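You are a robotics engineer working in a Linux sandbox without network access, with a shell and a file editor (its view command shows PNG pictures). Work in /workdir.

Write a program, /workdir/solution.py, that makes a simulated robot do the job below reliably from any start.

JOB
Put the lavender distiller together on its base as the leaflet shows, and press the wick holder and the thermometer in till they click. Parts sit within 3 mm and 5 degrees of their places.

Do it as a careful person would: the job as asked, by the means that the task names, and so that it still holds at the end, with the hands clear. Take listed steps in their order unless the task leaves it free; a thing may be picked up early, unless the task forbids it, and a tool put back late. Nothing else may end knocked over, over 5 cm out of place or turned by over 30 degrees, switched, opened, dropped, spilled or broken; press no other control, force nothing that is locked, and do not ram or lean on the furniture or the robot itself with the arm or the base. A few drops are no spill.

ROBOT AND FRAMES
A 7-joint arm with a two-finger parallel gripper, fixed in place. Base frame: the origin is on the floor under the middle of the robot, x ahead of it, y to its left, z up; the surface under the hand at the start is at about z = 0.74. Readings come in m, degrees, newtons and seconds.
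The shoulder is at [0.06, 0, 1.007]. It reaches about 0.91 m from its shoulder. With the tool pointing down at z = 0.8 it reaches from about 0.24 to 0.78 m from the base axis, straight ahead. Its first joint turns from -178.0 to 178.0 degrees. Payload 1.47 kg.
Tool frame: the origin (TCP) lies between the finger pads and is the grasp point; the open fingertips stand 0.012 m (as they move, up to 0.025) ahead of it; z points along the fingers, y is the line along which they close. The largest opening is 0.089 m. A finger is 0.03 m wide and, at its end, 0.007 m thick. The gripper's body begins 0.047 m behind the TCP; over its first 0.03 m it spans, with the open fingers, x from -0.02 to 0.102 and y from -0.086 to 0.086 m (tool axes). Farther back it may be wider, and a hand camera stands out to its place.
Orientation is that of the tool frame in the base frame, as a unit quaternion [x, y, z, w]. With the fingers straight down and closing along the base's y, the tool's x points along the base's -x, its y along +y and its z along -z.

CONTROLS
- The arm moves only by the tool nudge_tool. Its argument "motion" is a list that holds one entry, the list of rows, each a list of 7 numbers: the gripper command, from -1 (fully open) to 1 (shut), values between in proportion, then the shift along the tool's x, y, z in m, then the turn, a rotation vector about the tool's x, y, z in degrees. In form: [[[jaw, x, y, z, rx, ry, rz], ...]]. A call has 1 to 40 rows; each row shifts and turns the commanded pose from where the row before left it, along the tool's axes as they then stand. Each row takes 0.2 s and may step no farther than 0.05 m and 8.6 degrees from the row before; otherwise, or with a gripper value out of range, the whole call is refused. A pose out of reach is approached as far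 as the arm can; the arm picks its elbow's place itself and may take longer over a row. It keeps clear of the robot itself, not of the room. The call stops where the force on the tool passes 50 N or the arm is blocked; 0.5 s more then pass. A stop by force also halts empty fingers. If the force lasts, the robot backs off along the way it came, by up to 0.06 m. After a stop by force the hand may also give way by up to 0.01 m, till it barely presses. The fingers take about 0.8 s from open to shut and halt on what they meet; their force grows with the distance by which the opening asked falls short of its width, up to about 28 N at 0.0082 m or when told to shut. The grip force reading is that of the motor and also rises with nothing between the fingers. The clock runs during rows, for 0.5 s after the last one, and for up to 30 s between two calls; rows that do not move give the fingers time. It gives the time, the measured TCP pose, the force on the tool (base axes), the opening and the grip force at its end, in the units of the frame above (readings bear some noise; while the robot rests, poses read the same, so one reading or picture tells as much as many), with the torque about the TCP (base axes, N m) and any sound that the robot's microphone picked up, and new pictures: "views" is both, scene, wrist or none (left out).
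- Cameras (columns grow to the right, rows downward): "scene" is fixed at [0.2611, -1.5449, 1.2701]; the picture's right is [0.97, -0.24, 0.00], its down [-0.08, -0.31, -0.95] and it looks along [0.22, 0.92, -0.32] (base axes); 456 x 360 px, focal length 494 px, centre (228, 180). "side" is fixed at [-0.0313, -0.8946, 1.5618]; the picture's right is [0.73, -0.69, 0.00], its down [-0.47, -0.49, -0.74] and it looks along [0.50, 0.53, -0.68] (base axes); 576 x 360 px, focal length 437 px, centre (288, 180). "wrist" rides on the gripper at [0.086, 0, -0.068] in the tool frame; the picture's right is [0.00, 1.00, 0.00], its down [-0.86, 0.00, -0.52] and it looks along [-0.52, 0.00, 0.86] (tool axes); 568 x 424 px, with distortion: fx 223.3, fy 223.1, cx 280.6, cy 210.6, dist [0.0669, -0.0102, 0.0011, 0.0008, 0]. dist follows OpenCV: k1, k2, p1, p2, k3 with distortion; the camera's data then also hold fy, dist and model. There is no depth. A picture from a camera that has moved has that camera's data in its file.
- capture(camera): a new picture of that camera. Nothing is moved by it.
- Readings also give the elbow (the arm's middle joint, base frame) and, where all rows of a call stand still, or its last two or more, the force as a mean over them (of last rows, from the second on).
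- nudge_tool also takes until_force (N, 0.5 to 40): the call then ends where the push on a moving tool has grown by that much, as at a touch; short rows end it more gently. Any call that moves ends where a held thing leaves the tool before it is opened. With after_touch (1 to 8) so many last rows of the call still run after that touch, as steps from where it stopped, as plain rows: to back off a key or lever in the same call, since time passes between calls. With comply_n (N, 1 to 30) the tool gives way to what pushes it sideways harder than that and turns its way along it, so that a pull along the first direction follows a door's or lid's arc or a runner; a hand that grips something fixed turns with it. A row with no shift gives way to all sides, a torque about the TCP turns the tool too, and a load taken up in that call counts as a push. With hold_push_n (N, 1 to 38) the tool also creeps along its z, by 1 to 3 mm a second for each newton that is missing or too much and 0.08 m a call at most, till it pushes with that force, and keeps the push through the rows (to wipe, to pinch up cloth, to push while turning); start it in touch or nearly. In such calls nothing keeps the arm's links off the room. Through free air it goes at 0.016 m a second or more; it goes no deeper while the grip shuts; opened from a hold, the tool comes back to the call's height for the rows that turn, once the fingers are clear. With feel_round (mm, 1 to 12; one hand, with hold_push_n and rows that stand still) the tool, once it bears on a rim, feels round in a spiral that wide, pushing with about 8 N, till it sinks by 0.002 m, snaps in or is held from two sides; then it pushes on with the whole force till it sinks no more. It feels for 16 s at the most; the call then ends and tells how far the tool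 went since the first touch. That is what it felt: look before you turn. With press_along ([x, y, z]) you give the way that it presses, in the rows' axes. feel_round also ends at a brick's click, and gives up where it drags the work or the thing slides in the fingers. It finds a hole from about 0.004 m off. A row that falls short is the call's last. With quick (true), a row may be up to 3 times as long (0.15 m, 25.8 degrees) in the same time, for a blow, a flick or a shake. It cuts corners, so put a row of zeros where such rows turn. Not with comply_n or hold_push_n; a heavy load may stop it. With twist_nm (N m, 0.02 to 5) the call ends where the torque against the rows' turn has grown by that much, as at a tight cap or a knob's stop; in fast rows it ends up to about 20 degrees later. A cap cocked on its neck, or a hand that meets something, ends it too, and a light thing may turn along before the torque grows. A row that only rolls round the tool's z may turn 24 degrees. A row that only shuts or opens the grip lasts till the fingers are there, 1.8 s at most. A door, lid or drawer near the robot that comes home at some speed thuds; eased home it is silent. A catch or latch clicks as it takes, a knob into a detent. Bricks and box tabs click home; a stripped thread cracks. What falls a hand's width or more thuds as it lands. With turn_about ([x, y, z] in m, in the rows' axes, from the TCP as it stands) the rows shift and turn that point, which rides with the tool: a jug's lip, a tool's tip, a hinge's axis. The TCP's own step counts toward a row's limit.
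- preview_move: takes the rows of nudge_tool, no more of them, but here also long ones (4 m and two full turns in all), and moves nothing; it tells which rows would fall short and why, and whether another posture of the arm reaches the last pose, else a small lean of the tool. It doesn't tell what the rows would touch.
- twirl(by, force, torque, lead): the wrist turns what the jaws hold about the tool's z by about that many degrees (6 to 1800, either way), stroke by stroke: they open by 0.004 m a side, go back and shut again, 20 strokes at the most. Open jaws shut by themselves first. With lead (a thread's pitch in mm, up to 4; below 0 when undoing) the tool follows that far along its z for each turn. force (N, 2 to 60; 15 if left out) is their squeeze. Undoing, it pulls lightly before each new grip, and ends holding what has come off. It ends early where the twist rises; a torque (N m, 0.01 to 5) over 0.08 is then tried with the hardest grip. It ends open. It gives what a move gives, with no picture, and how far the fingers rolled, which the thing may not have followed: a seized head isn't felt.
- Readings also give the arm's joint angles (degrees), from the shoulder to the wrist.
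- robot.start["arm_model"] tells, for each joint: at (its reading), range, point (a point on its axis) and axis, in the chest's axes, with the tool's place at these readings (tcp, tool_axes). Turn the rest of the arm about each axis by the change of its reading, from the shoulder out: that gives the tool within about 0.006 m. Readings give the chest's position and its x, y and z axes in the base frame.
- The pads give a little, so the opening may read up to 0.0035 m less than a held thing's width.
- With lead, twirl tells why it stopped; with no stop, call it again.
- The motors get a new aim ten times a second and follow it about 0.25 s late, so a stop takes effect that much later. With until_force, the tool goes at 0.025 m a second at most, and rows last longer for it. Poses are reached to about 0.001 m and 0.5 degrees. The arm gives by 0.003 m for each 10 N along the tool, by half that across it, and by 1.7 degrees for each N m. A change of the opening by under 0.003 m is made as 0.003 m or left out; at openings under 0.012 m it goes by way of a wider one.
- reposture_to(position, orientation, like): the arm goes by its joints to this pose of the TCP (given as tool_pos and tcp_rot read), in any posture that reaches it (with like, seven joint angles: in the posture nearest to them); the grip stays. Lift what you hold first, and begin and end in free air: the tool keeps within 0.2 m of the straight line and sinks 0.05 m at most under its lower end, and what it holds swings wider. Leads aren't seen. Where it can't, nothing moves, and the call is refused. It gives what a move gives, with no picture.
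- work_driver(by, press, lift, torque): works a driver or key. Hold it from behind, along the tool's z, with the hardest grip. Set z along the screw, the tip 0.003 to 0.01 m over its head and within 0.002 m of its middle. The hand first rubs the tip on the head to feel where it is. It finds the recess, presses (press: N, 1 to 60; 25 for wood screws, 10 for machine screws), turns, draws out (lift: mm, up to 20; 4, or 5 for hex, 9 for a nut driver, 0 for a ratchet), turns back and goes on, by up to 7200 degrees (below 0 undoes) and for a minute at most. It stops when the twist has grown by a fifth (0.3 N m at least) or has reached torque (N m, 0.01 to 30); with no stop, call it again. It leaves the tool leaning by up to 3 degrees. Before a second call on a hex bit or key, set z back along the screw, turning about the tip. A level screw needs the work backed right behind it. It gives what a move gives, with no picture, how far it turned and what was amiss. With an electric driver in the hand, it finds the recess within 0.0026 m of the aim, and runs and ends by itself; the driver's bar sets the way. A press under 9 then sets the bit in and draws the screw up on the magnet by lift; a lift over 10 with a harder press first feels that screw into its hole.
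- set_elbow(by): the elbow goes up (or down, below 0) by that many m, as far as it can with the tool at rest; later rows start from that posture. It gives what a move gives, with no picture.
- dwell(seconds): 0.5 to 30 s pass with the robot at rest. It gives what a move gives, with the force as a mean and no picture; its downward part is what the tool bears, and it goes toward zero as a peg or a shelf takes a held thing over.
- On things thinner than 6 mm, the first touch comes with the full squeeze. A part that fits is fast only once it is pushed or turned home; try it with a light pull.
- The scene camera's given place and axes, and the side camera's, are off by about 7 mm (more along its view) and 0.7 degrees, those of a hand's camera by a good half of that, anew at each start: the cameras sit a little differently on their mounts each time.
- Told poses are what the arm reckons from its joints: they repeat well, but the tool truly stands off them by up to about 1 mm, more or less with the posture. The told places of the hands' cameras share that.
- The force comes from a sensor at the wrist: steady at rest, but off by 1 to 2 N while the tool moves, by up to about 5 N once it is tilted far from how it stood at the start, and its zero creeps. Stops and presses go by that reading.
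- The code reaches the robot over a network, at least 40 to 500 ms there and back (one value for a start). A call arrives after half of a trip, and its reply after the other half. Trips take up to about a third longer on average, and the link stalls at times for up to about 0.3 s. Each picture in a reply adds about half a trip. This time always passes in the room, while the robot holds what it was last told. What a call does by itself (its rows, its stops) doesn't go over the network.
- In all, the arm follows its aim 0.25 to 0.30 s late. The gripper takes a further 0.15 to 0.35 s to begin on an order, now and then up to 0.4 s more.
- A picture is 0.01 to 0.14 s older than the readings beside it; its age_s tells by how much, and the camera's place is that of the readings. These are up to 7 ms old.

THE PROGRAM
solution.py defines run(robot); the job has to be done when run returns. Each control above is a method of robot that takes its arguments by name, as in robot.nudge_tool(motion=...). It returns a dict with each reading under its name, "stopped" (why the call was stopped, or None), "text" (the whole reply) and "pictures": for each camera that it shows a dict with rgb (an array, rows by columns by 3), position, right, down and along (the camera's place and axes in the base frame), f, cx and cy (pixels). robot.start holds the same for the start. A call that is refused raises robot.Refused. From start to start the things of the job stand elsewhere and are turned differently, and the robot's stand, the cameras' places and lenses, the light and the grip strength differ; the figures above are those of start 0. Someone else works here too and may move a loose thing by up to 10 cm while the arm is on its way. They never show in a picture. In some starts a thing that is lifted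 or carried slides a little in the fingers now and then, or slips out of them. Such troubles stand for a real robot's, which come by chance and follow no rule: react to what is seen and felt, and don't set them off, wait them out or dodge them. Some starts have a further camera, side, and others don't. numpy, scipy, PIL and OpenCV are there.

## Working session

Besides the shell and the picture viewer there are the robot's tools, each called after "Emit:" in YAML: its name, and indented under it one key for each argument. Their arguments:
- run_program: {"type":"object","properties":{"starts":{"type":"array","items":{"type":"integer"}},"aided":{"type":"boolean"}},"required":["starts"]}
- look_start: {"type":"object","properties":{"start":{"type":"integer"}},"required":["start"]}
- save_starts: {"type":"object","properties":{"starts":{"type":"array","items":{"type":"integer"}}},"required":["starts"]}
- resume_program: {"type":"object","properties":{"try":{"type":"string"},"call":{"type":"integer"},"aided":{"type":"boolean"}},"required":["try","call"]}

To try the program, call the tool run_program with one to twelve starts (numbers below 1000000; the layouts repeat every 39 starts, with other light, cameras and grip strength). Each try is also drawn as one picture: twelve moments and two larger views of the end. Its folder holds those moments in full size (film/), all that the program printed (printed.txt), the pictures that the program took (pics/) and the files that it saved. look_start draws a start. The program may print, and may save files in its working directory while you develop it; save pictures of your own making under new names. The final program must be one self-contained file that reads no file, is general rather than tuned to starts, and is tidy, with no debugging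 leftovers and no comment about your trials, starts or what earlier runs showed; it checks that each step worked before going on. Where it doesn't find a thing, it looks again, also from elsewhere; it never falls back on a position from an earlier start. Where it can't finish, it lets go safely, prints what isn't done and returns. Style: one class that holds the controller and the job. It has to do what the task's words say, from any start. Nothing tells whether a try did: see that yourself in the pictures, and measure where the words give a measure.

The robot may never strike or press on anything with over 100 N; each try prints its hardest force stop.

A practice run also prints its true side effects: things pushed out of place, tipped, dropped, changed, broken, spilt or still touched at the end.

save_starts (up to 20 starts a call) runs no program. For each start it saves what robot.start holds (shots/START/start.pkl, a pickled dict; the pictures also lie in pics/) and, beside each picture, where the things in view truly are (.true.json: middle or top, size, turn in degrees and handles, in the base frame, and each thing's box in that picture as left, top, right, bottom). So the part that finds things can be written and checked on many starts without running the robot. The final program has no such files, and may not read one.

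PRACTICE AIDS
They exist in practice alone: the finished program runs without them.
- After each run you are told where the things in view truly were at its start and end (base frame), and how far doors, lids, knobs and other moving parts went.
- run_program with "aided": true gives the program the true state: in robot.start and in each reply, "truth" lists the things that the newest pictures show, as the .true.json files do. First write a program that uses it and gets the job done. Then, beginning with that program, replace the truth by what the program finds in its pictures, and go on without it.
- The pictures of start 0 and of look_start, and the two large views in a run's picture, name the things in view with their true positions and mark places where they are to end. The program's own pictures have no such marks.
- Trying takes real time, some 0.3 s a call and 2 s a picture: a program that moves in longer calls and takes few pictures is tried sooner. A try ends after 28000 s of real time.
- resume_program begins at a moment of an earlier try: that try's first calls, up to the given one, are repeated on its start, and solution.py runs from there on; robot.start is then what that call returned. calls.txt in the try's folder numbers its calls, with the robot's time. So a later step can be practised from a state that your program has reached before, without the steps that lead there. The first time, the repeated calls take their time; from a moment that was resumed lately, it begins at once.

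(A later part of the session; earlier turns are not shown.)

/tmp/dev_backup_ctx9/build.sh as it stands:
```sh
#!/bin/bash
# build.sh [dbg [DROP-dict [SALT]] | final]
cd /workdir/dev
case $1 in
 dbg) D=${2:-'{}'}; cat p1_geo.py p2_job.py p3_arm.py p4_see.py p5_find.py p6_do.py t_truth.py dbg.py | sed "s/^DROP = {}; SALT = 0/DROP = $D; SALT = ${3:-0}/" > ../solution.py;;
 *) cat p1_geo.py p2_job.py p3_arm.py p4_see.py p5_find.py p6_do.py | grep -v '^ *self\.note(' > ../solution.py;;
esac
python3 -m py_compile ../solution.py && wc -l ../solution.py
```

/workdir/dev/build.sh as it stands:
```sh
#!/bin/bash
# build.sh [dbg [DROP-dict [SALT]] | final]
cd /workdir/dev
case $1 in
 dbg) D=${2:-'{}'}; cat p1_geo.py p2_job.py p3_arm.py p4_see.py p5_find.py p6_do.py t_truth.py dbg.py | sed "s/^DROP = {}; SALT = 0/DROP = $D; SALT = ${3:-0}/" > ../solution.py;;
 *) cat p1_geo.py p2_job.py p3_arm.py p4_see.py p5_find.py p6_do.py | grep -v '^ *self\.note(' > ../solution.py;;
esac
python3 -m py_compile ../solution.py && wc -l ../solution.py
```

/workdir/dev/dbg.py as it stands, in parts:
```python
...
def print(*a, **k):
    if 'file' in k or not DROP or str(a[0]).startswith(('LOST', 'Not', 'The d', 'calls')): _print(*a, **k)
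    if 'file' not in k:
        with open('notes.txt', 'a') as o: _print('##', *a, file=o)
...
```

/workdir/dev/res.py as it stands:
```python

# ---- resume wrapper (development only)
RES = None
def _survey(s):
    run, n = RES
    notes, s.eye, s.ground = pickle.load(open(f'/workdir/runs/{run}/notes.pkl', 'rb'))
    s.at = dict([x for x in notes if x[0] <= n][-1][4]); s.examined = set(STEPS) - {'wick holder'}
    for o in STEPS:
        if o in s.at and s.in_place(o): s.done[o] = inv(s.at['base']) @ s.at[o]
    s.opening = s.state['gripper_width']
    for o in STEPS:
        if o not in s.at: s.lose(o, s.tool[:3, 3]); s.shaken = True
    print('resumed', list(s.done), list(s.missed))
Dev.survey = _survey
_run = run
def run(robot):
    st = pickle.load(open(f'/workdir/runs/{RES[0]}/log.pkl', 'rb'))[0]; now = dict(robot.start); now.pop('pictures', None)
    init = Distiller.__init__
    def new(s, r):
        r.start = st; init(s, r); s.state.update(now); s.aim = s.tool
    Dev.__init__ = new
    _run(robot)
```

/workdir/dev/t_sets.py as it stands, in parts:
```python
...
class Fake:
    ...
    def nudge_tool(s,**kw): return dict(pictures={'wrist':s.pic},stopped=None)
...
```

Emit:
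run_program:
  starts: [314,315,321,322,323,326,327,332,337,341]
  aided: false

```text
start 314: the program ran to its end; ended at 868 s after 401 calls; force stops 0; side effects: none; picture: runs/032_start314/film.png
truly, at the start (base frame, m): distiller base middle [0.513, -0.011, 0.776], turned -88.0 degrees; spirit burner middle [0.543, 0.437, 0.754], turned -25.0 degrees; oil flask middle [0.371, -0.199, 0.768], turned -62.0 degrees; small funnel middle [0.633, 0.211, 0.755], turned -138.0 degrees; cooler stand middle [0.607, -0.258, 0.791], turned -25.0 degrees; copper pot middle [0.794, 0.151, 0.782], turned -131.0 degrees; sieve plate middle [0.362, 0.239, 0.75], turned 70.0 degrees; copper column middle [0.314, 0.077, 0.776], turned -91.0 degrees; lavender basket middle [0.407, 0.319, 0.768], turned 100.0 degrees; onion helmet middle [0.677, 0.373, 0.775], turned -74.0 degrees; cooling bucket middle [0.463, -0.265, 0.779], turned -94.0 degrees; copper worm middle [0.458, 0.203, 0.797], turned -1.0 degrees; bucket lid middle [0.551, -0.429, 0.751], turned -59.0 degrees; swan neck middle [0.345, -0.365, 0.8], turned -90.0 degrees; wick holder middle [0.321, -0.008, 0.749], turned -89.0 degrees; thermometer middle [0.38, -0.09, 0.776], turned -90.0 degrees
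truly, at the end (base frame, m): distiller base middle [0.513, -0.011, 0.776], turned -88.0 degrees; spirit burner middle [0.511, 0.063, 0.77], turned -67.0 degrees; oil flask middle [0.516, -0.086, 0.784], turned -46.0 degrees; small funnel middle [0.517, -0.086, 0.815], turned 173.0 degrees; cooler stand middle [0.516, -0.086, 0.807], turned 32.0 degrees; copper pot middle [0.511, 0.063, 0.848], turned -144.0 degrees; sieve plate middle [0.512, 0.063, 0.889], turned -48.0 degrees; copper column middle [0.511, 0.063, 0.918], turned -104.0 degrees; lavender basket middle [0.511, 0.063, 0.934], turned 42.0 degrees; onion helmet middle [0.51, 0.063, 0.98], turned -102.0 degrees; cooling bucket middle [0.515, -0.087, 0.891], turned -61.0 degrees; copper worm middle [0.516, -0.087, 0.896], turned -51.0 degrees; bucket lid middle [0.516, -0.087, 0.935], turned -12.0 degrees; swan neck middle [0.514, -0.012, 0.994], turned -88.0 degrees; thermometer middle [0.514, -0.037, 1.046], turned -43.0 degrees
The distiller is assembled.

start 315: the program ran to its end; ended at 922 s after 406 calls; force stops 0; side effects: none; picture: runs/032_start315/film.png
truly, at the start (base frame, m): distiller base middle [0.481, 0.417, 0.776], turned 129.0 degrees; spirit burner middle [0.193, 0.568, 0.754], turned -48.0 degrees; oil flask middle [0.36, 0.34, 0.768], turned -108.0 degrees; small funnel middle [0.377, 0.144, 0.755], turned -140.0 degrees; cooler stand middle [0.773, 0.164, 0.791], turned 59.0 degrees; copper pot middle [0.358, 0.626, 0.782], turned -43.0 degrees; sieve plate middle [0.208, 0.472, 0.75], turned 152.0 degrees; copper column middle [0.289, 0.407, 0.776], turned -30.0 degrees; lavender basket middle [0.202, 0.693, 0.768], turned -45.0 degrees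; onion helmet middle [0.115, 0.73, 0.775], turned -62.0 degrees; cooling bucket middle [0.571, 0.127, 0.779], turned 173.0 degrees; copper worm middle [0.453, 0.077, 0.797], turned -93.0 degrees; bucket lid middle [0.68, 0.027, 0.751], turned -156.0 degrees; swan neck middle [0.573, -0.014, 0.8], turned -45.0 degrees; wick holder middle [0.288, 0.223, 0.749], turned -160.0 degrees; thermometer middle [0.403, 0.205, 0.776], turned -45.0 degrees
truly, at the end (base frame, m): distiller base middle [0.481, 0.417, 0.776], turned 129.0 degrees; spirit burner middle [0.528, 0.358, 0.77], turned -53.0 degrees; oil flask middle [0.434, 0.476, 0.784], turned -103.0 degrees; small funnel middle [0.435, 0.476, 0.815], turned -88.0 degrees; cooler stand middle [0.434, 0.476, 0.807], turned 129.0 degrees; copper pot middle [0.528, 0.359, 0.848], turned -64.0 degrees; sieve plate middle [0.528, 0.36, 0.889], turned 131.0 degrees; copper column middle [0.527, 0.359, 0.918], turned -47.0 degrees; lavender basket middle [0.527, 0.359, 0.934], turned -66.0 degrees; onion helmet middle [0.526, 0.359, 0.98], turned -113.0 degrees; cooling bucket middle [0.433, 0.477, 0.891], turned -148.0 degrees; copper worm middle [0.434, 0.477, 0.896], turned -28.0 degrees; bucket lid middle [0.434, 0.477, 0.935], turned -117.0 degrees; swan neck middle [0.479, 0.418, 0.994], turned 128.0 degrees; thermometer middle [0.464, 0.437, 1.046], turned -22.0 degrees; leaflet middle [0.838, 0.377, 0.873], turned -44.0 degrees
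The distiller is assembled.

start 321: the program ran to its end; ended at 1016 s after 431 calls; force stops 0; side effects: none; picture: runs/032_start321/film.png
truly, at the start (base frame, m): distiller base middle [0.538, 0.39, 0.776], turned -49.0 degrees; spirit burner middle [0.437, 0.15, 0.754], turned 31.0 degrees; oil flask middle [0.509, 0.119, 0.768], turned -3.0 degrees; small funnel middle [0.335, 0.418, 0.755], turned 66.0 degrees; cooler stand middle [0.747, 0.267, 0.791], turned -76.0 degrees; copper pot middle [0.363, 0.574, 0.782], turned -90.0 degrees; sieve plate middle [0.207, 0.388, 0.75], turned 27.0 degrees; copper column middle [0.275, 0.318, 0.776], turned 139.0 degrees; lavender basket middle [0.248, 0.469, 0.768], turned -84.0 degrees; onion helmet middle [0.2, 0.684, 0.775], turned 129.0 degrees; cooling bucket middle [0.656, 0.164, 0.779], turned -51.0 degrees; copper worm middle [0.356, 0.236, 0.797], turned 15.0 degrees; bucket lid middle [0.798, 0.108, 0.751], turned 32.0 degrees; swan neck middle [0.644, -0.014, 0.8], turned -45.0 degrees; wick holder middle [0.415, 0.337, 0.749], turned 124.0 degrees; thermometer middle [0.474, 0.205, 0.776], turned -45.0 degrees
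truly, at the end (base frame, m): distiller base middle [0.538, 0.39, 0.776], turned -49.0 degrees; spirit burner middle [0.49, 0.447, 0.77], turned 108.0 degrees; oil flask middle [0.587, 0.333, 0.784], turned 7.0 degrees; small funnel middle [0.587, 0.332, 0.815], turned 2.0 degrees; cooler stand middle [0.587, 0.333, 0.807], turned -49.0 degrees; copper pot middle [0.49, 0.446, 0.848], turned -109.0 degrees; sieve plate middle [0.49, 0.446, 0.889], turned -8.0 degrees; copper column middle [0.49, 0.446, 0.918], turned 120.0 degrees; lavender basket middle [0.49, 0.447, 0.934], turned -101.0 degrees; onion helmet middle [0.49, 0.446, 0.98], turned 95.0 degrees; cooling bucket middle [0.587, 0.332, 0.891], turned -26.0 degrees; copper worm middle [0.587, 0.332, 0.896], turned 22.0 degrees; bucket lid middle [0.587, 0.332, 0.935], turned 58.0 degrees; swan neck middle [0.539, 0.389, 0.994], turned -50.0 degrees; wick holder middle [0.49, 0.447, 0.789], turned 74.0 degrees; thermometer middle [0.555, 0.37, 1.046], turned -34.0 degrees
the basket moved
The distiller is assembled.

start 322: the program ran to its end; ended at 931 s after 408 calls; force stops 0; side effects: none; picture: runs/032_start322/film.png
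truly, at the start (base frame, m): distiller base middle [0.732, 0.076, 0.776], turned 162.0 degrees; spirit burner middle [0.665, 0.247, 0.754], turned 24.0 degrees; oil flask middle [0.398, -0.167, 0.768], turned -36.0 degrees; small funnel middle [0.376, 0.047, 0.755], turned 92.0 degrees; cooler stand middle [0.653, -0.197, 0.791], turned 163.0 degrees; copper pot middle [0.574, 0.428, 0.782], turned 178.0 degrees; sieve plate middle [0.381, 0.355, 0.75], turned -59.0 degrees; copper column middle [0.476, 0.295, 0.776], turned -99.0 degrees; lavender basket middle [0.748, 0.447, 0.768], turned -180.0 degrees; onion helmet middle [0.425, 0.454, 0.775], turned -162.0 degrees; cooling bucket middle [0.502, -0.192, 0.779], turned 71.0 degrees; copper worm middle [0.398, 0.182, 0.797], turned -98.0 degrees; bucket lid middle [0.587, -0.44, 0.751], turned -111.0 degrees; swan neck middle [0.395, -0.315, 0.8], turned -90.0 degrees; thermometer middle [0.43, -0.04, 0.776], turned -90.0 degrees
truly, at the end (base frame, m): distiller base middle [0.732, 0.076, 0.776], turned 162.0 degrees; spirit burner middle [0.803, 0.052, 0.77], turned 21.0 degrees; oil flask middle [0.661, 0.1, 0.784], turned 5.0 degrees; small funnel middle [0.661, 0.1, 0.815], turned 119.0 degrees; cooler stand middle [0.661, 0.1, 0.807], turned 162.0 degrees; copper pot middle [0.803, 0.052, 0.848], turned 129.0 degrees; sieve plate middle [0.804, 0.052, 0.889], turned -122.0 degrees; copper column middle [0.803, 0.052, 0.918], turned -133.0 degrees; lavender basket middle [0.803, 0.052, 0.934], turned 147.0 degrees; onion helmet middle [0.802, 0.052, 0.98], turned 154.0 degrees; cooling bucket middle [0.66, 0.1, 0.891], turned 113.0 degrees; copper worm middle [0.659, 0.099, 0.896], turned -125.0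 degrees; bucket lid middle [0.66, 0.099, 0.935], turned -69.0 degrees; swan neck middle [0.73, 0.076, 0.994], turned 161.0 degrees; thermometer middle [0.707, 0.084, 1.046], turned -78.0 degrees
The distiller is assembled.

start 323: the program ran to its end; ended at 2028 s after 1027 calls; force stops 0; side effects: none; picture: runs/032_start323/film.png
truly, at the start (base frame, m): distiller base middle [0.608, 0.331, 0.776], turned -57.0 degrees; spirit burner middle [0.37, 0.419, 0.754], turned -142.0 degrees; oil flask middle [0.508, 0.083, 0.768], turned -73.0 degrees; small funnel middle [0.608, 0.132, 0.755], turned -106.0 degrees; cooler stand middle [0.817, 0.191, 0.791], turned 129.0 degrees; copper pot middle [0.43, 0.524, 0.782], turned -47.0 degrees; sieve plate middle [0.232, 0.399, 0.75], turned -71.0 degrees; copper column middle [0.382, 0.151, 0.776], turned -113.0 degrees; lavender basket middle [0.276, 0.539, 0.768], turned 103.0 degrees; onion helmet middle [0.311, 0.322, 0.775], turned -17.0 degrees; cooling bucket middle [0.88, 0.066, 0.779], turned 120.0 degrees; copper worm middle [0.636, 0.06, 0.797], turned 48.0 degrees; bucket lid middle [0.834, -0.051, 0.751], turned -54.0 degrees; swan neck middle [0.714, -0.085, 0.8], turned -45.0 degrees; wick holder middle [0.696, 0.166, 0.749], turned 49.0 degrees; thermometer middle [0.544, 0.134, 0.776], turned -45.0 degrees
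truly, at the end (base frame, m): distiller base middle [0.608, 0.331, 0.776], turned -57.0 degrees; spirit burner middle [0.567, 0.394, 0.77], turned -154.0 degrees; oil flask middle [0.65, 0.269, 0.784], turned -70.0 degrees; small funnel middle [0.649, 0.268, 0.815], turned -71.0 degrees; cooler stand middle [0.649, 0.268, 0.807], turned -176.0 degrees; copper pot middle [0.567, 0.394, 0.848], turned -74.0 degrees; sieve plate middle [0.568, 0.394, 0.889], turned -83.0 degrees; copper column middle [0.567, 0.394, 0.918], turned -101.0 degrees; lavender basket middle [0.567, 0.393, 0.934], turned 62.0 degrees; onion helmet middle [0.567, 0.393, 0.98], turned -31.0 degrees; cooling bucket middle [0.649, 0.268, 0.891], turned 153.0 degrees; copper worm middle [0.649, 0.268, 0.896], turned 19.0 degrees; bucket lid middle [0.649, 0.268, 0.935], turned -31.0 degrees; swan neck middle [0.609, 0.33, 0.994], turned -57.0 degrees; wick holder middle [0.567, 0.394, 0.789], turned 59.0 degrees; thermometer middle [0.622, 0.309, 1.046], turned -27.0 degrees
the stand moved
the stand does not go in
the stand does not go in
the stand does not go in
the stand does not go in
the stand does not go in
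the stand did not stay in its place
the worm slipped out of the fingers
the lid slipped out of the fingers
The distiller is assembled.

start 326: the program ran to its end; ended at 830 s after 407 calls; force stops 0; side effects: none; picture: runs/032_start326/film.png
truly, at the start (base frame, m): distiller base middle [0.516, -0.131, 0.776], turned -83.0 degrees; spirit burner middle [0.376, 0.108, 0.754], turned -177.0 degrees; oil flask middle [0.305, -0.017, 0.768], turned -56.0 degrees; small funnel middle [0.655, -0.19, 0.755], turned 51.0 degrees; cooler stand middle [0.636, -0.413, 0.791], turned -118.0 degrees; copper pot middle [0.602, 0.162, 0.782], turned 27.0 degrees; sieve plate middle [0.298, 0.23, 0.75], turned -166.0 degrees; copper column middle [0.468, 0.088, 0.776], turned -171.0 degrees; lavender basket middle [0.407, 0.265, 0.768], turned -104.0 degrees; onion helmet middle [0.511, 0.328, 0.775], turned -150.0 degrees; cooling bucket middle [0.334, -0.302, 0.779], turned -47.0 degrees; copper worm middle [0.308, -0.124, 0.797], turned -12.0 degrees; bucket lid middle [0.469, -0.359, 0.751], turned 15.0 degrees; swan neck middle [0.345, -0.465, 0.8], turned -90.0 degrees; wick holder middle [0.432, 0.148, 0.749], turned 34.0 degrees; thermometer middle [0.38, -0.19, 0.776], turned -90.0 degrees
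truly, at the end (base frame, m): distiller base middle [0.516, -0.131, 0.776], turned -83.0 degrees; spirit burner middle [0.506, -0.056, 0.77], turned 145.0 degrees; oil flask middle [0.526, -0.205, 0.784], turned -19.0 degrees; small funnel middle [0.525, -0.205, 0.815], turned 44.0 degrees; cooler stand middle [0.526, -0.205, 0.807], turned -83.0 degrees; copper pot middle [0.506, -0.056, 0.848], turned 4.0 degrees; sieve plate middle [0.507, -0.057, 0.889], turned 81.0 degrees; copper column middle [0.507, -0.056, 0.918], turned 166.0 degrees; lavender basket middle [0.507, -0.057, 0.934], turned -171.0 degrees; onion helmet middle [0.507, -0.056, 0.98], turned 172.0 degrees; cooling bucket middle [0.525, -0.205, 0.891], turned -9.0 degrees; copper worm middle [0.525, -0.205, 0.896], turned -23.0 degrees; bucket lid middle [0.526, -0.205, 0.935], turned 37.0 degrees; swan neck middle [0.516, -0.131, 0.994], turned -83.0 degrees; wick holder middle [0.506, -0.056, 0.789], turned 41.0 degrees; thermometer middle [0.519, -0.155, 1.046], turned -68.0 degrees
The distiller is assembled.

start 327: the program ran to its end; ended at 882 s after 427 calls; force stops 0; side effects: none; picture: runs/032_start327/film.png
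truly, at the start (base frame, m): distiller base middle [0.689, -0.138, 0.776], turned 171.0 degrees; spirit burner middle [0.432, 0.095, 0.754], turned 90.0 degrees; oil flask middle [0.468, -0.129, 0.768], turned 59.0 degrees; small funnel middle [0.57, -0.316, 0.755], turned 48.0 degrees; cooler stand middle [0.62, -0.406, 0.791], turned -89.0 degrees; copper pot middle [0.59, 0.119, 0.782], turned -93.0 degrees; sieve plate middle [0.401, 0.291, 0.75], turned 149.0 degrees; copper column middle [0.467, -0.216, 0.776], turned 84.0 degrees; lavender basket middle [0.346, 0.191, 0.768], turned -37.0 degrees; onion helmet middle [0.439, -0.01, 0.775], turned 100.0 degrees; cooling bucket middle [0.424, -0.412, 0.779], turned 16.0 degrees; copper worm middle [0.323, 0.053, 0.797], turned -91.0 degrees; bucket lid middle [0.47, -0.582, 0.751], turned 35.0 degrees; swan neck middle [0.345, -0.515, 0.8], turned -90.0 degrees; wick holder middle [0.319, -0.027, 0.749], turned -120.0 degrees; thermometer middle [0.38, -0.24, 0.776], turned -90.0 degrees
truly, at the end (base frame, m): distiller base middle [0.689, -0.138, 0.776], turned 171.0 degrees; spirit burner middle [0.764, -0.149, 0.77], turned 65.0 degrees; oil flask middle [0.614, -0.126, 0.784], turned 64.0 degrees; small funnel middle [0.614, -0.126, 0.815], turned -5.0 degrees; cooler stand middle [0.615, -0.126, 0.807], turned -69.0 degrees; copper pot middle [0.763, -0.149, 0.848], turned -117.0 degrees; sieve plate middle [0.763, -0.15, 0.889], turned 116.0 degrees; copper column middle [0.762, -0.15, 0.918], turned 105.0 degrees; lavender basket middle [0.762, -0.15, 0.934], turned -76.0 degrees; onion helmet middle [0.762, -0.15, 0.98], turned 92.0 degrees; cooling bucket middle [0.614, -0.126, 0.891], turned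 52.0 degrees; copper worm middle [0.614, -0.126, 0.896], turned -107.0 degrees; bucket lid middle [0.614, -0.126, 0.935], turned 71.0 degrees; swan neck middle [0.688, -0.138, 0.994], turned 171.0 degrees; thermometer middle [0.663, -0.134, 1.046], turned -69.0 degrees; leaflet middle [0.823, -0.529, 0.873], turned -90.0 degrees
the sieve moved
The distiller is assembled.

start 332: the program ran to its end; ended at 829 s after 407 calls; force stops 0; side effects: none; picture: runs/032_start332/film.png
truly, at the start (base frame, m): distiller base middle [0.558, -0.123, 0.776], turned -12.0 degrees; spirit burner middle [0.342, 0.212, 0.754], turned -62.0 degrees; oil flask middle [0.318, -0.241, 0.768], turned -117.0 degrees; small funnel middle [0.335, -0.002, 0.755], turned -40.0 degrees; cooler stand middle [0.586, -0.305, 0.791], turned -179.0 degrees; copper pot middle [0.668, 0.147, 0.782], turned -88.0 degrees; sieve plate middle [0.423, 0.328, 0.75], turned 53.0 degrees; copper column middle [0.542, 0.063, 0.776], turned -33.0 degrees; lavender basket middle [0.49, 0.164, 0.768], turned -82.0 degrees; onion helmet middle [0.657, 0.273, 0.775], turned -152.0 degrees; cooling bucket middle [0.444, -0.385, 0.779], turned -114.0 degrees; copper worm middle [0.306, -0.161, 0.797], turned -62.0 degrees; bucket lid middle [0.491, -0.526, 0.751], turned -21.0 degrees; swan neck middle [0.345, -0.465, 0.8], turned -90.0 degrees; wick holder middle [0.428, -0.266, 0.749], turned 74.0 degrees; thermometer middle [0.38, -0.19, 0.776], turned -90.0 degrees
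truly, at the end (base frame, m): distiller base middle [0.558, -0.123, 0.776], turned -12.0 degrees; spirit burner middle [0.485, -0.107, 0.77], turned -134.0 degrees; oil flask middle [0.632, -0.138, 0.784], turned -83.0 degrees; small funnel middle [0.631, -0.139, 0.815], turned -36.0 degrees; cooler stand middle [0.631, -0.139, 0.807], turned -132.0 degrees; copper pot middle [0.485, -0.107, 0.848], turned -115.0 degrees; sieve plate middle [0.485, -0.107, 0.889], turned -34.0 degrees; copper column middle [0.484, -0.107, 0.918], turned -45.0 degrees; lavender basket middle [0.485, -0.107, 0.934], turned -109.0 degrees; onion helmet middle [0.484, -0.106, 0.98], turned 165.0 degrees; cooling bucket middle [0.631, -0.139, 0.891], turned -81.0 degrees; copper worm middle [0.631, -0.139, 0.896], turned -61.0 degrees; bucket lid middle [0.631, -0.138, 0.935], turned 12.0 degrees; swan neck middle [0.558, -0.123, 0.994], turned -12.0 degrees; wick holder middle [0.485, -0.107, 0.789], turned 44.0 degrees; thermometer middle [0.582, -0.128, 1.046], turned -72.0 degrees
The distiller is assembled.

start 337: the program ran to its end; ended at 934 s after 430 calls; force stops 0; side effects: none; picture: runs/032_start337/film.png
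truly, at the start (base frame, m): distiller base middle [0.534, -0.021, 0.776], turned -91.0 degrees; spirit burner middle [0.45, 0.267, 0.754], turned 54.0 degrees; oil flask middle [0.321, -0.067, 0.768], turned 41.0 degrees; small funnel middle [0.312, 0.046, 0.755], turned 87.0 degrees; cooler stand middle [0.583, -0.319, 0.791], turned -59.0 degrees; copper pot middle [0.741, 0.148, 0.782], turned 157.0 degrees; sieve plate middle [0.504, 0.383, 0.75], turned -156.0 degrees; copper column middle [0.546, 0.282, 0.776], turned 120.0 degrees; lavender basket middle [0.358, 0.375, 0.768], turned 3.0 degrees; onion helmet middle [0.69, 0.322, 0.775], turned -20.0 degrees; cooling bucket middle [0.431, -0.304, 0.779], turned -161.0 degrees; copper worm middle [0.387, -0.189, 0.797], turned -161.0 degrees; bucket lid middle [0.49, -0.497, 0.751], turned -152.0 degrees; swan neck middle [0.345, -0.365, 0.8], turned -90.0 degrees; wick holder middle [0.678, 0.0, 0.749], turned -65.0 degrees; thermometer middle [0.38, -0.09, 0.776], turned -90.0 degrees
truly, at the end (base frame, m): distiller base middle [0.534, -0.021, 0.776], turned -91.0 degrees; spirit burner middle [0.536, 0.054, 0.77], turned 20.0 degrees; oil flask middle [0.533, -0.096, 0.784], turned 40.0 degrees; small funnel middle [0.533, -0.096, 0.815], turned -115.0 degrees; cooler stand middle [0.533, -0.096, 0.807], turned -91.0 degrees; copper pot middle [0.536, 0.054, 0.848], turned 156.0 degrees; sieve plate middle [0.537, 0.054, 0.889], turned -157.0 degrees; copper column middle [0.537, 0.054, 0.918], turned 104.0 degrees; lavender basket middle [0.538, 0.054, 0.934], turned -28.0 degrees; onion helmet middle [0.536, 0.054, 0.98], turned -36.0 degrees; cooling bucket middle [0.533, -0.096, 0.891],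 turned -133.0 degrees; copper worm middle [0.532, -0.096, 0.896], turned -130.0 degrees; bucket lid middle [0.533, -0.096, 0.935], turned -123.0 degrees; swan neck middle [0.534, -0.022, 0.994], turned -92.0 degrees; thermometer middle [0.534, -0.047, 1.046], turned -37.0 degrees
the funnel moved
The distiller is assembled.

start 341: the program ran to its end; ended at 809 s after 391 calls; force stops 0; side effects: none; picture: runs/032_start341/film.png
truly, at the start (base frame, m): distiller base middle [0.479, 0.467, 0.776], turned 44.0 degrees; spirit burner middle [0.468, 0.264, 0.754], turned -42.0 degrees; oil flask middle [0.729, 0.139, 0.768], turned -7.0 degrees; small funnel middle [0.245, 0.287, 0.755], turned 141.0 degrees; cooler stand middle [0.562, 0.18, 0.791], turned 40.0 degrees; copper pot middle [0.388, 0.666, 0.782], turned -87.0 degrees; sieve plate middle [0.17, 0.429, 0.75], turned 109.0 degrees; copper column middle [0.335, 0.515, 0.776], turned -52.0 degrees; lavender basket middle [0.109, 0.529, 0.768], turned -41.0 degrees; onion helmet middle [0.174, 0.699, 0.775], turned 122.0 degrees; cooling bucket middle [0.611, 0.063, 0.779], turned -45.0 degrees; copper worm middle [0.399, 0.209, 0.798], turned -45.0 degrees; bucket lid middle [0.848, 0.005, 0.751], turned 122.0 degrees; swan neck middle [0.608, -0.049, 0.8], turned -45.0 degrees; wick holder middle [0.262, 0.347, 0.749], turned -76.0 degrees; thermometer middle [0.438, 0.17, 0.776], turned -45.0 degrees
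truly, at the end (base frame, m): distiller base middle [0.479, 0.467, 0.776], turned 44.0 degrees; spirit burner middle [0.426, 0.415, 0.77], turned -8.0 degrees; oil flask middle [0.533, 0.52, 0.784], turned 22.0 degrees; small funnel middle [0.533, 0.52, 0.815], turned 156.0 degrees; cooler stand middle [0.533, 0.519, 0.807], turned 164.0 degrees; copper pot middle [0.426, 0.415, 0.848], turned -103.0 degrees; sieve plate middle [0.426, 0.416, 0.889], turned 93.0 degrees; copper column middle [0.426, 0.415, 0.918], turned -83.0 degrees; lavender basket middle [0.425, 0.416, 0.934], turned -128.0 degrees; onion helmet middle [0.426, 0.415, 0.98], turned 92.0 degrees; cooling bucket middle [0.533, 0.519, 0.891], turned 60.0 degrees; copper worm middle [0.534, 0.52, 0.896], turned -11.0 degrees; bucket lid middle [0.533, 0.52, 0.935], turned -179.0 degrees; swan neck middle [0.48, 0.467, 0.994], turned 44.0 degrees; wick holder middle [0.426, 0.415, 0.789], turned -45.0 degrees; thermometer middle [0.497, 0.485, 1.046], turned -31.0 degrees
The distiller is assembled.
```

```bash
cd /workdir; ls runs/032_start323 runs/032_start323/film; ls runs/032_start323/pics | wc -l; head -5 runs/032_start323/calls.txt; cat > dev/t_chk.py <<'EOF'
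import numpy as np
# start: base(x,y,yaw), then burner flask funnel stand pot sieve column basket helmet bucket worm lid swan thermo (x,y,z), stand yaw, swan yaw
D={
314:((.513,-.011,-88),[(.511,.063,.77),(.516,-.086,.784),(.517,-.086,.815),(.516,-.086,.807),(.511,.063,.848),(.512,.063,.889),(.511,.063,.918),(.511,.063,.934),(.51,.063,.98),(.515,-.087,.891),(.516,-.087,.896),(.516,-.087,.935),(.514,-.012,.994),(.514,-.037,1.046)],32,-88),
315:((.481,.417,129),[(.528,.358,.77),(.434,.476,.784),(.435,.476,.815),(.434,.476,.807),(.528,.359,.848),(.528,.36,.889),(.527,.359,.918),(.527,.359,.934),(.526,.359,.98),(.433,.477,.891),(.434,.477,.896),(.434,.477,.935),(.479,.418,.994),(.464,.437,1.046)],129,128),
321:((.538,.39,-49),[(.49,.447,.77),(.587,.333,.784),(.587,.332,.815),(.587,.333,.807),(.49,.446,.848),(.49,.446,.889),(.49,.446,.918),(.49,.447,.934),(.49,.446,.98),(.587,.332,.891),(.587,.332,.896),(.587,.332,.935),(.539,.389,.994),(.555,.37,1.046)],-49,-50),
322:((.732,.076,162),[(.803,.052,.77),(.661,.1,.784),(.661,.1,.815),(.661,.1,.807),(.803,.052,.848),(.804,.052,.889),(.803,.052,.918),(.803,.052,.934),(.802,.052,.98),(.66,.1,.891),(.659,.099,.896),(.66,.099,.935),(.73,.076,.994),(.707,.084,1.046)],162,161),
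323:((.608,.331,-57),[(.567,.394,.77),(.65,.269,.784),(.649,.268,.815),(.649,.268,.807),(.567,.394,.848),(.568,.394,.889),(.567,.394,.918),(.567,.393,.934),(.567,.393,.98),(.649,.268,.891),(.649,.268,.896),(.649,.268,.935),(.609,.33,.994),(.622,.309,1.046)],-176,-57),
326:((.516,-.131,-83),[(.506,-.056,.77),(.526,-.205,.784),(.525,-.205,.815),(.526,-.205,.807),(.506,-.056,.848),(.507,-.057,.889),(.507,-.056,.918),(.507,-.057,.934),(.507,-.056,.98),(.525,-.205,.891),(.525,-.205,.896),(.526,-.205,.935),(.516,-.131,.994),(.519,-.155,1.046)],-83,-83),
327:((.689,-.138,171),[(.764,-.149,.77),(.614,-.126,.784),(.614,-.126,.815),(.615,-.126,.807),(.763,-.149,.848),(.763,-.15,.889),(.762,-.15,.918),(.762,-.15,.934),(.762,-.15,.98),(.614,-.126,.891),(.614,-.126,.896),(.614,-.126,.935),(.688,-.138,.994),(.663,-.134,1.046)],-69,171),
332:((.558,-.123,-12),[(.485,-.107,.77),(.632,-.138,.784),(.631,-.139,.815),(.631,-.139,.807),(.485,-.107,.848),(.485,-.107,.889),(.484,-.107,.918),(.485,-.107,.934),(.484,-.106,.98),(.631,-.139,.891),(.631,-.139,.896),(.631,-.138,.935),(.558,-.123,.994),(.582,-.128,1.046)],-132,-12),
337:((.534,-.021,-91),[(.536,.054,.77),(.533,-.096,.784),(.533,-.096,.815),(.533,-.096,.807),(.536,.054,.848),(.537,.054,.889),(.537,.054,.918),(.538,.054,.934),(.536,.054,.98),(.533,-.096,.891),(.532,-.096,.896),(.533,-.096,.935),(.534,-.022,.994),(.534,-.047,1.046)],-91,-92),
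341:((.479,.467,44),[(.426,.415,.77),(.533,.52,.784),(.533,.52,.815),(.533,.519,.807),(.426,.415,.848),(.426,.416,.889),(.426,.415,.918),(.425,.416,.934),(.426,.415,.98),(.533,.519,.891),(.534,.52,.896),(.533,.52,.935),(.48,.467,.994),(.497,.485,1.046)],164,44),
}
X=np.array([-75,75,75,75,-75,-75,-75,-75,-75,75,75,75,0,25.5])/1000
Z=np.array([.77,.784,.815,.807,.848,.889,.918,.934,.98,.891,.896,.935,.994,1.046])
for s,((x,y,a),P,sy,wy) in D.items():
    P=np.array(P); u=np.array([np.cos(np.radians(a)),np.sin(np.radians(a))])
    d=np.linalg.norm(P[:,:2]-[x,y]-X[:,None]*u,axis=1)*1000
    print(s,np.round(d,1),'max %.1f dz %.0f'%(d.max(),np.abs(P[:,2]-Z).max()*1000),'stand',(sy-a+60)%120-60,'swan',wy-a)
EOF
python3 dev/t_chk.py
```

```text
runs/032_start323:
calls.txt
film
film.png
pics
printed.txt
solution.py

runs/032_start323/film:
00_0s.png
01_74s.png
02_112s.png
03_193s.png
04_322s.png
05_496s.png
06_687s.png
07_946s.png
08_1167s.png
09_1440s.png
10_1684s.png
11_2028s.png
492
1 2.1 s reposture_to
2 4.2 s reposture_to
3 5.2 s nudge_tool
4 7.9 s reposture_to
5 9.6 s nudge_tool
314 [1.1 0.4 1.4 0.4 1.1 1.9 1.1 1.1 1.  1.2 1.1 1.1 1.4 0.5] max 1.9 dz 0 stand 0 swan 0
315 [0.7 0.7 1.4 0.7 0.3 1.3 1.2 1.2 2.2 1.9 1.7 1.7 2.2 1. ] max 2.2 dz 0 stand 0 swan -1
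321 [1.3 0.4 1.4 0.4 1.3 1.3 1.3 1.3 1.3 1.4 1.4 1.4 1.4 0.8] max 1.4 dz 0 stand 0 swan -1
322 [0.9 0.9 0.9 0.9 0.9 1.1 0.9 0.9 1.6 1.1 1.7 0.7 2.  0.8] max 2.0 dz 0 stand 0 swan -1
323 [0.2 1.5 0.2 0.2 0.2 0.9 0.2 0.9 0.9 0.2 0.2 0.2 1.4 0.6] max 1.5 dz 0 stand 1 swan 0
326 [1.  1.  0.5 1.  1.  0.5 0.6 0.5 0.6 0.5 0.5 1.  0.  1.3] max 1.3 dz 0 stand 0 swan 0
327 [1.2 1.  1.  0.3 0.7 0.3 1.1 1.1 1.1 1.  1.  1.  1.  0.8] max 1.2 dz 0 stand 0 swan 0
332 [0.5 0.9 0.5 0.5 0.5 0.5 0.8 0.5 1.5 0.5 0.5 0.7 0.  1. ] max 1.5 dz 0 stand 0 swan 0
337 [0.7 0.3 0.3 0.3 0.7 1.7 1.7 2.7 0.7 0.3 0.7 0.3 1.  0.7] max 2.7 dz 0 stand 0 swan -1
341 [1.  0.9 0.9 0.1 1.  1.5 1.  1.1 1.  0.1 1.4 0.9 1.  0.4] max 1.5 dz 0 stand 0 swan 0
```

View /workdir/runs/032_start323/film.png

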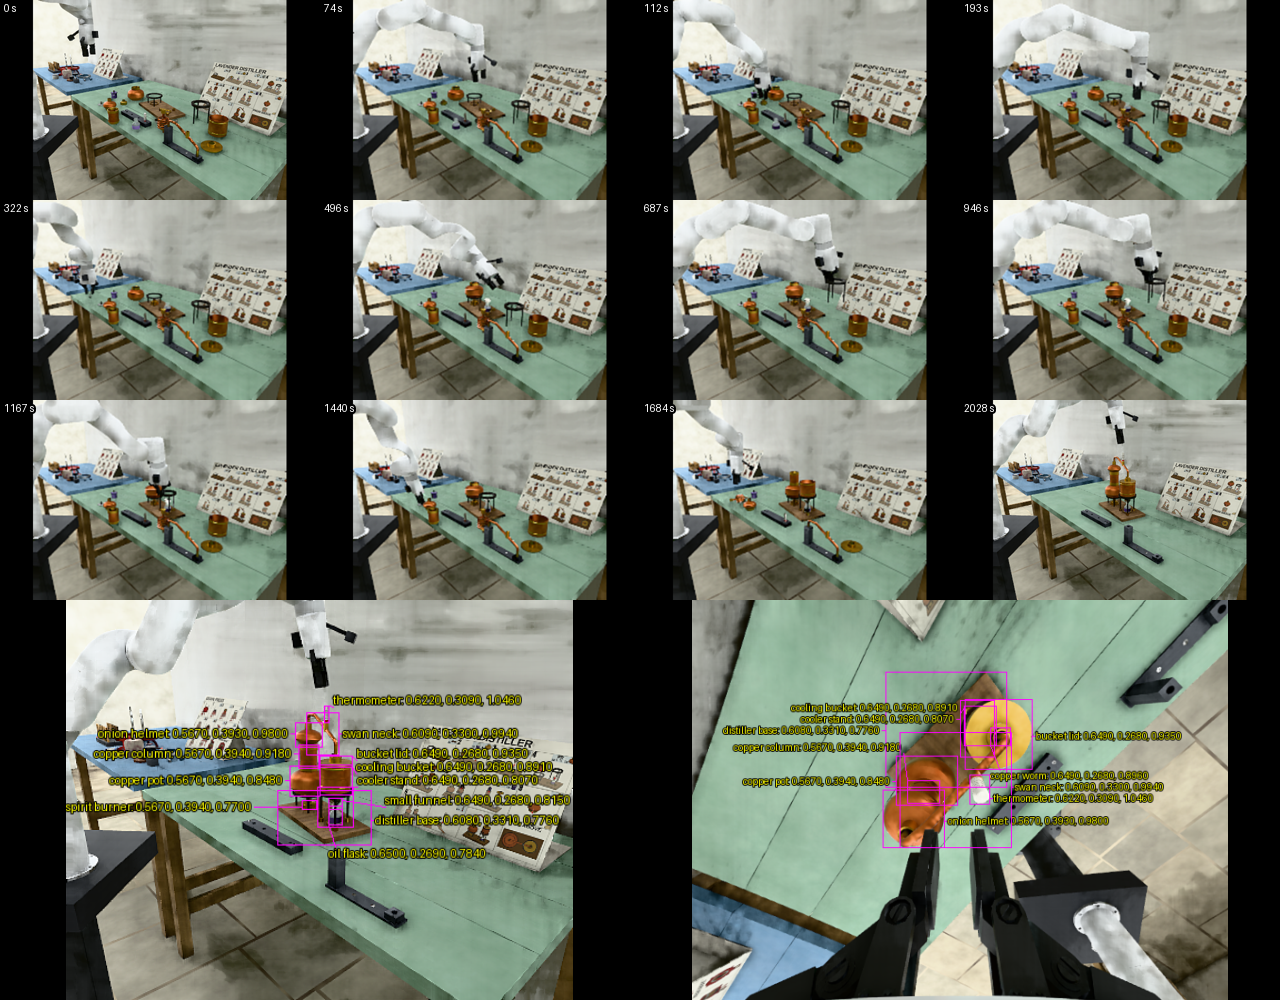

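```bash
cd /workdir; ls runs/032_start323/pics | grep png | tr '\n' ' ' | cut -c1-6000; echo; sed -n 200,330p runs/032_start323/calls.txt | awk '{printf "%s:%s:%s  ", $1,$2,substr($4,1,3)}'
```

```text
000_scene.png 000_side.png 000_wrist.png 003_wrist.png 006_wrist.png 009_wrist.png 011_wrist.png 014_wrist.png 017_wrist.png 019_wrist.png 022_wrist.png 024_wrist.png 029_wrist.png 033_wrist.png 037_wrist.png 040_wrist.png 045_wrist.png 053_wrist.png 056_wrist.png 061_wrist.png 063_wrist.png 069_wrist.png 072_wrist.png 075_wrist.png 078_wrist.png 083_wrist.png 086_wrist.png 092_wrist.png 095_wrist.png 097_wrist.png 1000_wrist.png 1004_wrist.png 1008_wrist.png 100_wrist.png 1013_wrist.png 1015_wrist.png 1018_wrist.png 1020_wrist.png 1024_wrist.png 1027_wrist.png 1032_wrist.png 1033_wrist.png 1038_wrist.png 1040_wrist.png 1044_wrist.png 1047_wrist.png 104_wrist.png 1052_wrist.png 1053_wrist.png 1060_wrist.png 1062_wrist.png 1066_wrist.png 1070_wrist.png 1079_wrist.png 1080_wrist.png 1084_wrist.png 1088_wrist.png 108_wrist.png 1090_wrist.png 110_wrist.png 115_wrist.png 118_wrist.png 124_wrist.png 126_wrist.png 134_wrist.png 137_wrist.png 141_wrist.png 147_wrist.png 153_wrist.png 155_wrist.png 158_wrist.png 161_wrist.png 165_wrist.png 168_wrist.png 176_wrist.png 184_wrist.png 187_wrist.png 190_wrist.png 193_wrist.png 196_wrist.png 198_wrist.png 203_wrist.png 205_wrist.png 210_wrist.png 213_wrist.png 216_wrist.png 218_wrist.png 223_wrist.png 225_wrist.png 230_wrist.png 231_wrist.png 235_wrist.png 238_wrist.png 242_wrist.png 244_wrist.png 250_wrist.png 253_wrist.png 255_wrist.png 257_wrist.png 260_wrist.png 263_wrist.png 267_wrist.png 269_wrist.png 273_wrist.png 289_wrist.png 305_wrist.png 320_wrist.png 337_wrist.png 343_wrist.png 345_wrist.png 347_wrist.png 349_wrist.png 351_wrist.png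 354_wrist.png 356_wrist.png 361_wrist.png 363_wrist.png 367_wrist.png 382_wrist.png 398_wrist.png 414_wrist.png 430_wrist.png 436_wrist.png 438_wrist.png 440_wrist.png 442_wrist.png 444_wrist.png 447_wrist.png 449_wrist.png 453_wrist.png 455_wrist.png 460_wrist.png 475_wrist.png 491_wrist.png 506_wrist.png 523_wrist.png 528_wrist.png 530_wrist.png 532_wrist.png 534_wrist.png 536_wrist.png 539_wrist.png 541_wrist.png 545_wrist.png 548_wrist.png 552_wrist.png 567_wrist.png 583_wrist.png 598_wrist.png 614_wrist.png 620_wrist.png 622_wrist.png 624_wrist.png 626_wrist.png 628_wrist.png 631_wrist.png 633_wrist.png 637_wrist.png 639_wrist.png 643_wrist.png 659_wrist.png 674_wrist.png 689_wrist.png 706_wrist.png 711_wrist.png 713_wrist.png 715_wrist.png 717_wrist.png 719_wrist.png 722_wrist.png 724_wrist.png 729_wrist.png 731_wrist.png 735_wrist.png 750_wrist.png 765_wrist.png 772_wrist.png 773_wrist.png 775_wrist.png 778_wrist.png 781_wrist.png 784_wrist.png 786_wrist.png 790_wrist.png 792_wrist.png 797_wrist.png 798_wrist.png 803_wrist.png 805_wrist.png 810_wrist.png 813_wrist.png 818_wrist.png 819_wrist.png 822_wrist.png 824_wrist.png 828_wrist.png 831_wrist.png 836_wrist.png 837_wrist.png 840_wrist.png 842_wrist.png 845_wrist.png 849_wrist.png 851_wrist.png 855_wrist.png 858_wrist.png 863_wrist.png 864_wrist.png 867_wrist.png 869_wrist.png 875_wrist.png 878_wrist.png 881_wrist.png 884_wrist.png 889_wrist.png 893_wrist.png 896_wrist.png 898_wrist.png 902_wrist.png 906_wrist.png 911_wrist.png 913_wrist.png 915_wrist.png 917_wrist.png 920_wrist.png 925_wrist.png 927_wrist.png 931_wrist.png 935_wrist.png 941_wrist.png 942_wrist.png 948_wrist.png 950_wrist.png 954_wrist.png 957_wrist.png 963_wrist.png 964_wrist.png 969_wrist.png 971_wrist.png 977_wrist.png 979_wrist.png 983_wrist.png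 985_wrist.png 988_wrist.png 993_wrist.png 998_wrist.png 

200:476.3:nud  201:477.3:nud  202:479.5:nud  203:481.5:nud  204:483.0:rep  205:484.0:nud  206:487.4:rep  207:488.3:nud  208:489.9:rep  209:492.6:rep  210:495.3:rep  211:496.4:rep  212:497.3:nud  213:502.9:rep  214:504.0:rep  215:505.0:nud  216:507.3:rep  217:508.3:nud  218:511.5:rep  219:512.5:nud  220:515.2:nud  221:517.8:rep  222:518.8:nud  223:523.8:nud  224:524.8:nud  225:528.9:nud  226:530.4:nud  227:533.4:nud  228:534.4:nud  229:537.6:rep  230:538.6:nud  231:543.9:nud  232:546.0:nud  233:547.0:nud  234:547.9:nud  235:550.4:nud  236:551.4:nud  237:553.3:nud  238:554.2:nud  239:556.2:nud  240:557.1:nud  241:559.1:nud  242:560.0:nud  243:562.0:nud  244:563.0:nud  245:564.9:nud  246:565.9:nud  247:567.8:nud  248:568.7:nud  249:569.7:nud  250:572.4:nud  251:573.3:nud  252:575.3:nud  253:576.3:nud  254:578.2:nud  255:579.3:nud  256:581.3:nud  257:582.2:nud  258:584.2:nud  259:585.1:nud  260:587.1:nud  261:588.1:nud  262:590.0:nud  263:590.9:nud  264:591.9:nud  265:594.6:nud  266:595.6:nud  267:597.5:nud  268:598.5:nud  269:600.4:nud  270:601.5:nud  271:603.4:nud  272:604.3:nud  273:606.2:nud  274:607.2:nud  275:608.8:nud  276:609.8:nud  277:611.8:nud  278:612.7:nud  279:613.6:nud  280:616.4:nud  281:617.4:nud  282:619.3:nud  283:620.3:nud  284:622.2:nud  285:623.2:nud  286:624.8:nud  287:625.7:nud  288:627.7:nud  289:628.6:nud  290:630.6:nud  291:631.5:nud  292:633.4:nud  293:635.9:nud  294:638.5:rep  295:639.5:nud  296:645.9:nud  297:648.7:nud  298:650.1:nud  299:652.2:nud  300:653.2:nud  301:655.4:nud  302:656.3:nud  303:658.5:rep  304:659.5:nud  305:661.9:rep  306:662.8:nud  307:666.0:rep  308:667.0:nud  309:669.2:nud  310:671.8:rep  311:672.8:nud  312:677.8:nud  313:678.8:nud  314:682.8:nud  315:684.1:nud  316:687.2:nud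  317:688.2:nud  318:691.4:rep  319:692.4:nud  320:697.7:nud  321:700.0:nud  322:700.9:nud  323:701.9:nud  324:704.4:nud  325:705.3:nud  326:707.2:nud  327:708.1:nud  328:709.8:nud  329:710.8:nud  330:712.8:nud  
```

```bash
cd /workdir/dev; cat > t_mos.py <<'EOF'
import sys, cv2, numpy as np
run, ns = sys.argv[1], [int(x) for x in sys.argv[2].split(',')]
ims=[]
for n in ns:
    im=cv2.imread(f'/workdir/runs/{run}/pics/{n:03d}_wrist.png')
    cv2.putText(im,str(n),(5,20),0,0.7,(0,0,255),2); ims.append(im)
while len(ims)%3: ims.append(0*ims[0])
cv2.imwrite('/workdir/dev/mos.png',np.vstack([np.hstack(ims[k:k+3]) for k in range(0,len(ims),3)]))
EOF
python3 t_mos.py 032_start323 260,263,267,269,273,337; cat ../runs/032_start323/pics/273_wrist.json; cat resb.sh; cat t_res*.py 2>/dev/null | head -60
```

```text
{"position": [0.7161, 0.2944, 0.9652], "right": [-0.1837, -0.983, -0.0102], "down": [-0.9502, 0.1749, 0.2579], "along": [-0.2518, 0.0571, -0.9661], "f": 223.3, "cx": 280.6, "cy": 210.6, "fy": 223.1, "dist": [0.0669, -0.0102, 0.0011, 0.0008, 0], "model": "radial", "age_s": 0.042}#!/bin/bash
cd /workdir/dev; ./build.sh dbg; sed "s/^RES = None/RES = ('$1', $2)/" res.py >> ../solution.py
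```

View /workdir/dev/mos.png

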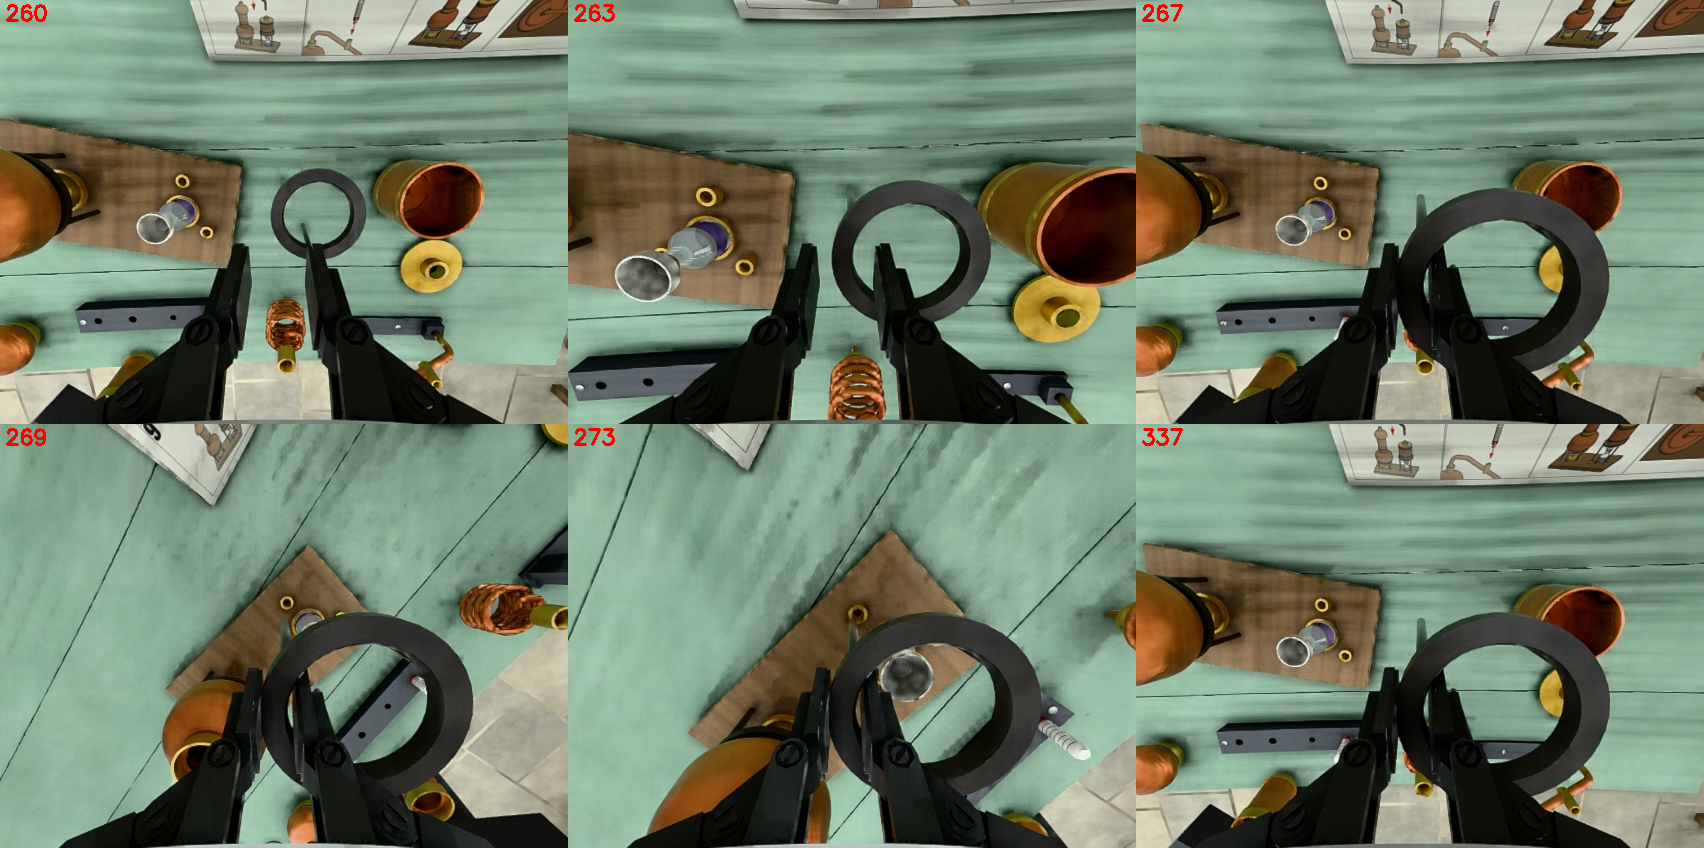

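```bash
cd /workdir; cat > solution.py <<'EOF'
def run(robot):
    s = robot.start
    print({k: v for k, v in s.items() if k not in ('pictures', 'truth', 'arm_model', 'text')})
    r = robot.nudge_tool(motion=[[[1, 0, 0, 0, 0, 0, 0]]], views='both')
    print({k: v for k, v in r.items() if k not in ('pictures', 'truth', 'arm_model', 'text')})
    for t in r.get('truth', []):
        if 'stand' in str(t) or 'base' in str(t):
            print(t)
EOF
sed -n 228,236p runs/032_start323/calls.txt; cat dev/res.py
```

```text
228 534.4 s nudge_tool
229 537.6 s reposture_to
230 538.6 s nudge_tool
231 543.9 s nudge_tool
232 546.0 s nudge_tool
233 547.0 s nudge_tool
234 547.9 s nudge_tool
235 550.4 s nudge_tool
236 551.4 s nudge_tool

# ---- resume wrapper (development only)
RES = None
def _survey(s):
    run, n = RES
    notes, s.eye, s.ground = pickle.load(open(f'/workdir/runs/{run}/notes.pkl', 'rb'))
    s.at = dict([x for x in notes if x[0] <= n][-1][4]); s.examined = set(STEPS) - {'wick holder'}
    for o in STEPS:
        if o in s.at and s.in_place(o): s.done[o] = inv(s.at['base']) @ s.at[o]
    s.opening = s.state['gripper_width']
    for o in STEPS:
        if o not in s.at: s.lose(o, s.tool[:3, 3]); s.shaken = True
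    print('resumed', list(s.done), list(s.missed))
Dev.survey = _survey
_run = run
def run(robot):
    st = pickle.load(open(f'/workdir/runs/{RES[0]}/log.pkl', 'rb'))[0]; now = dict(robot.start); now.pop('pictures', None)
    init = Distiller.__init__
    def new(s, r):
        r.start = st; init(s, r); s.state.update(now); s.aim = s.tool
    Dev.__init__ = new
    _run(robot)
```

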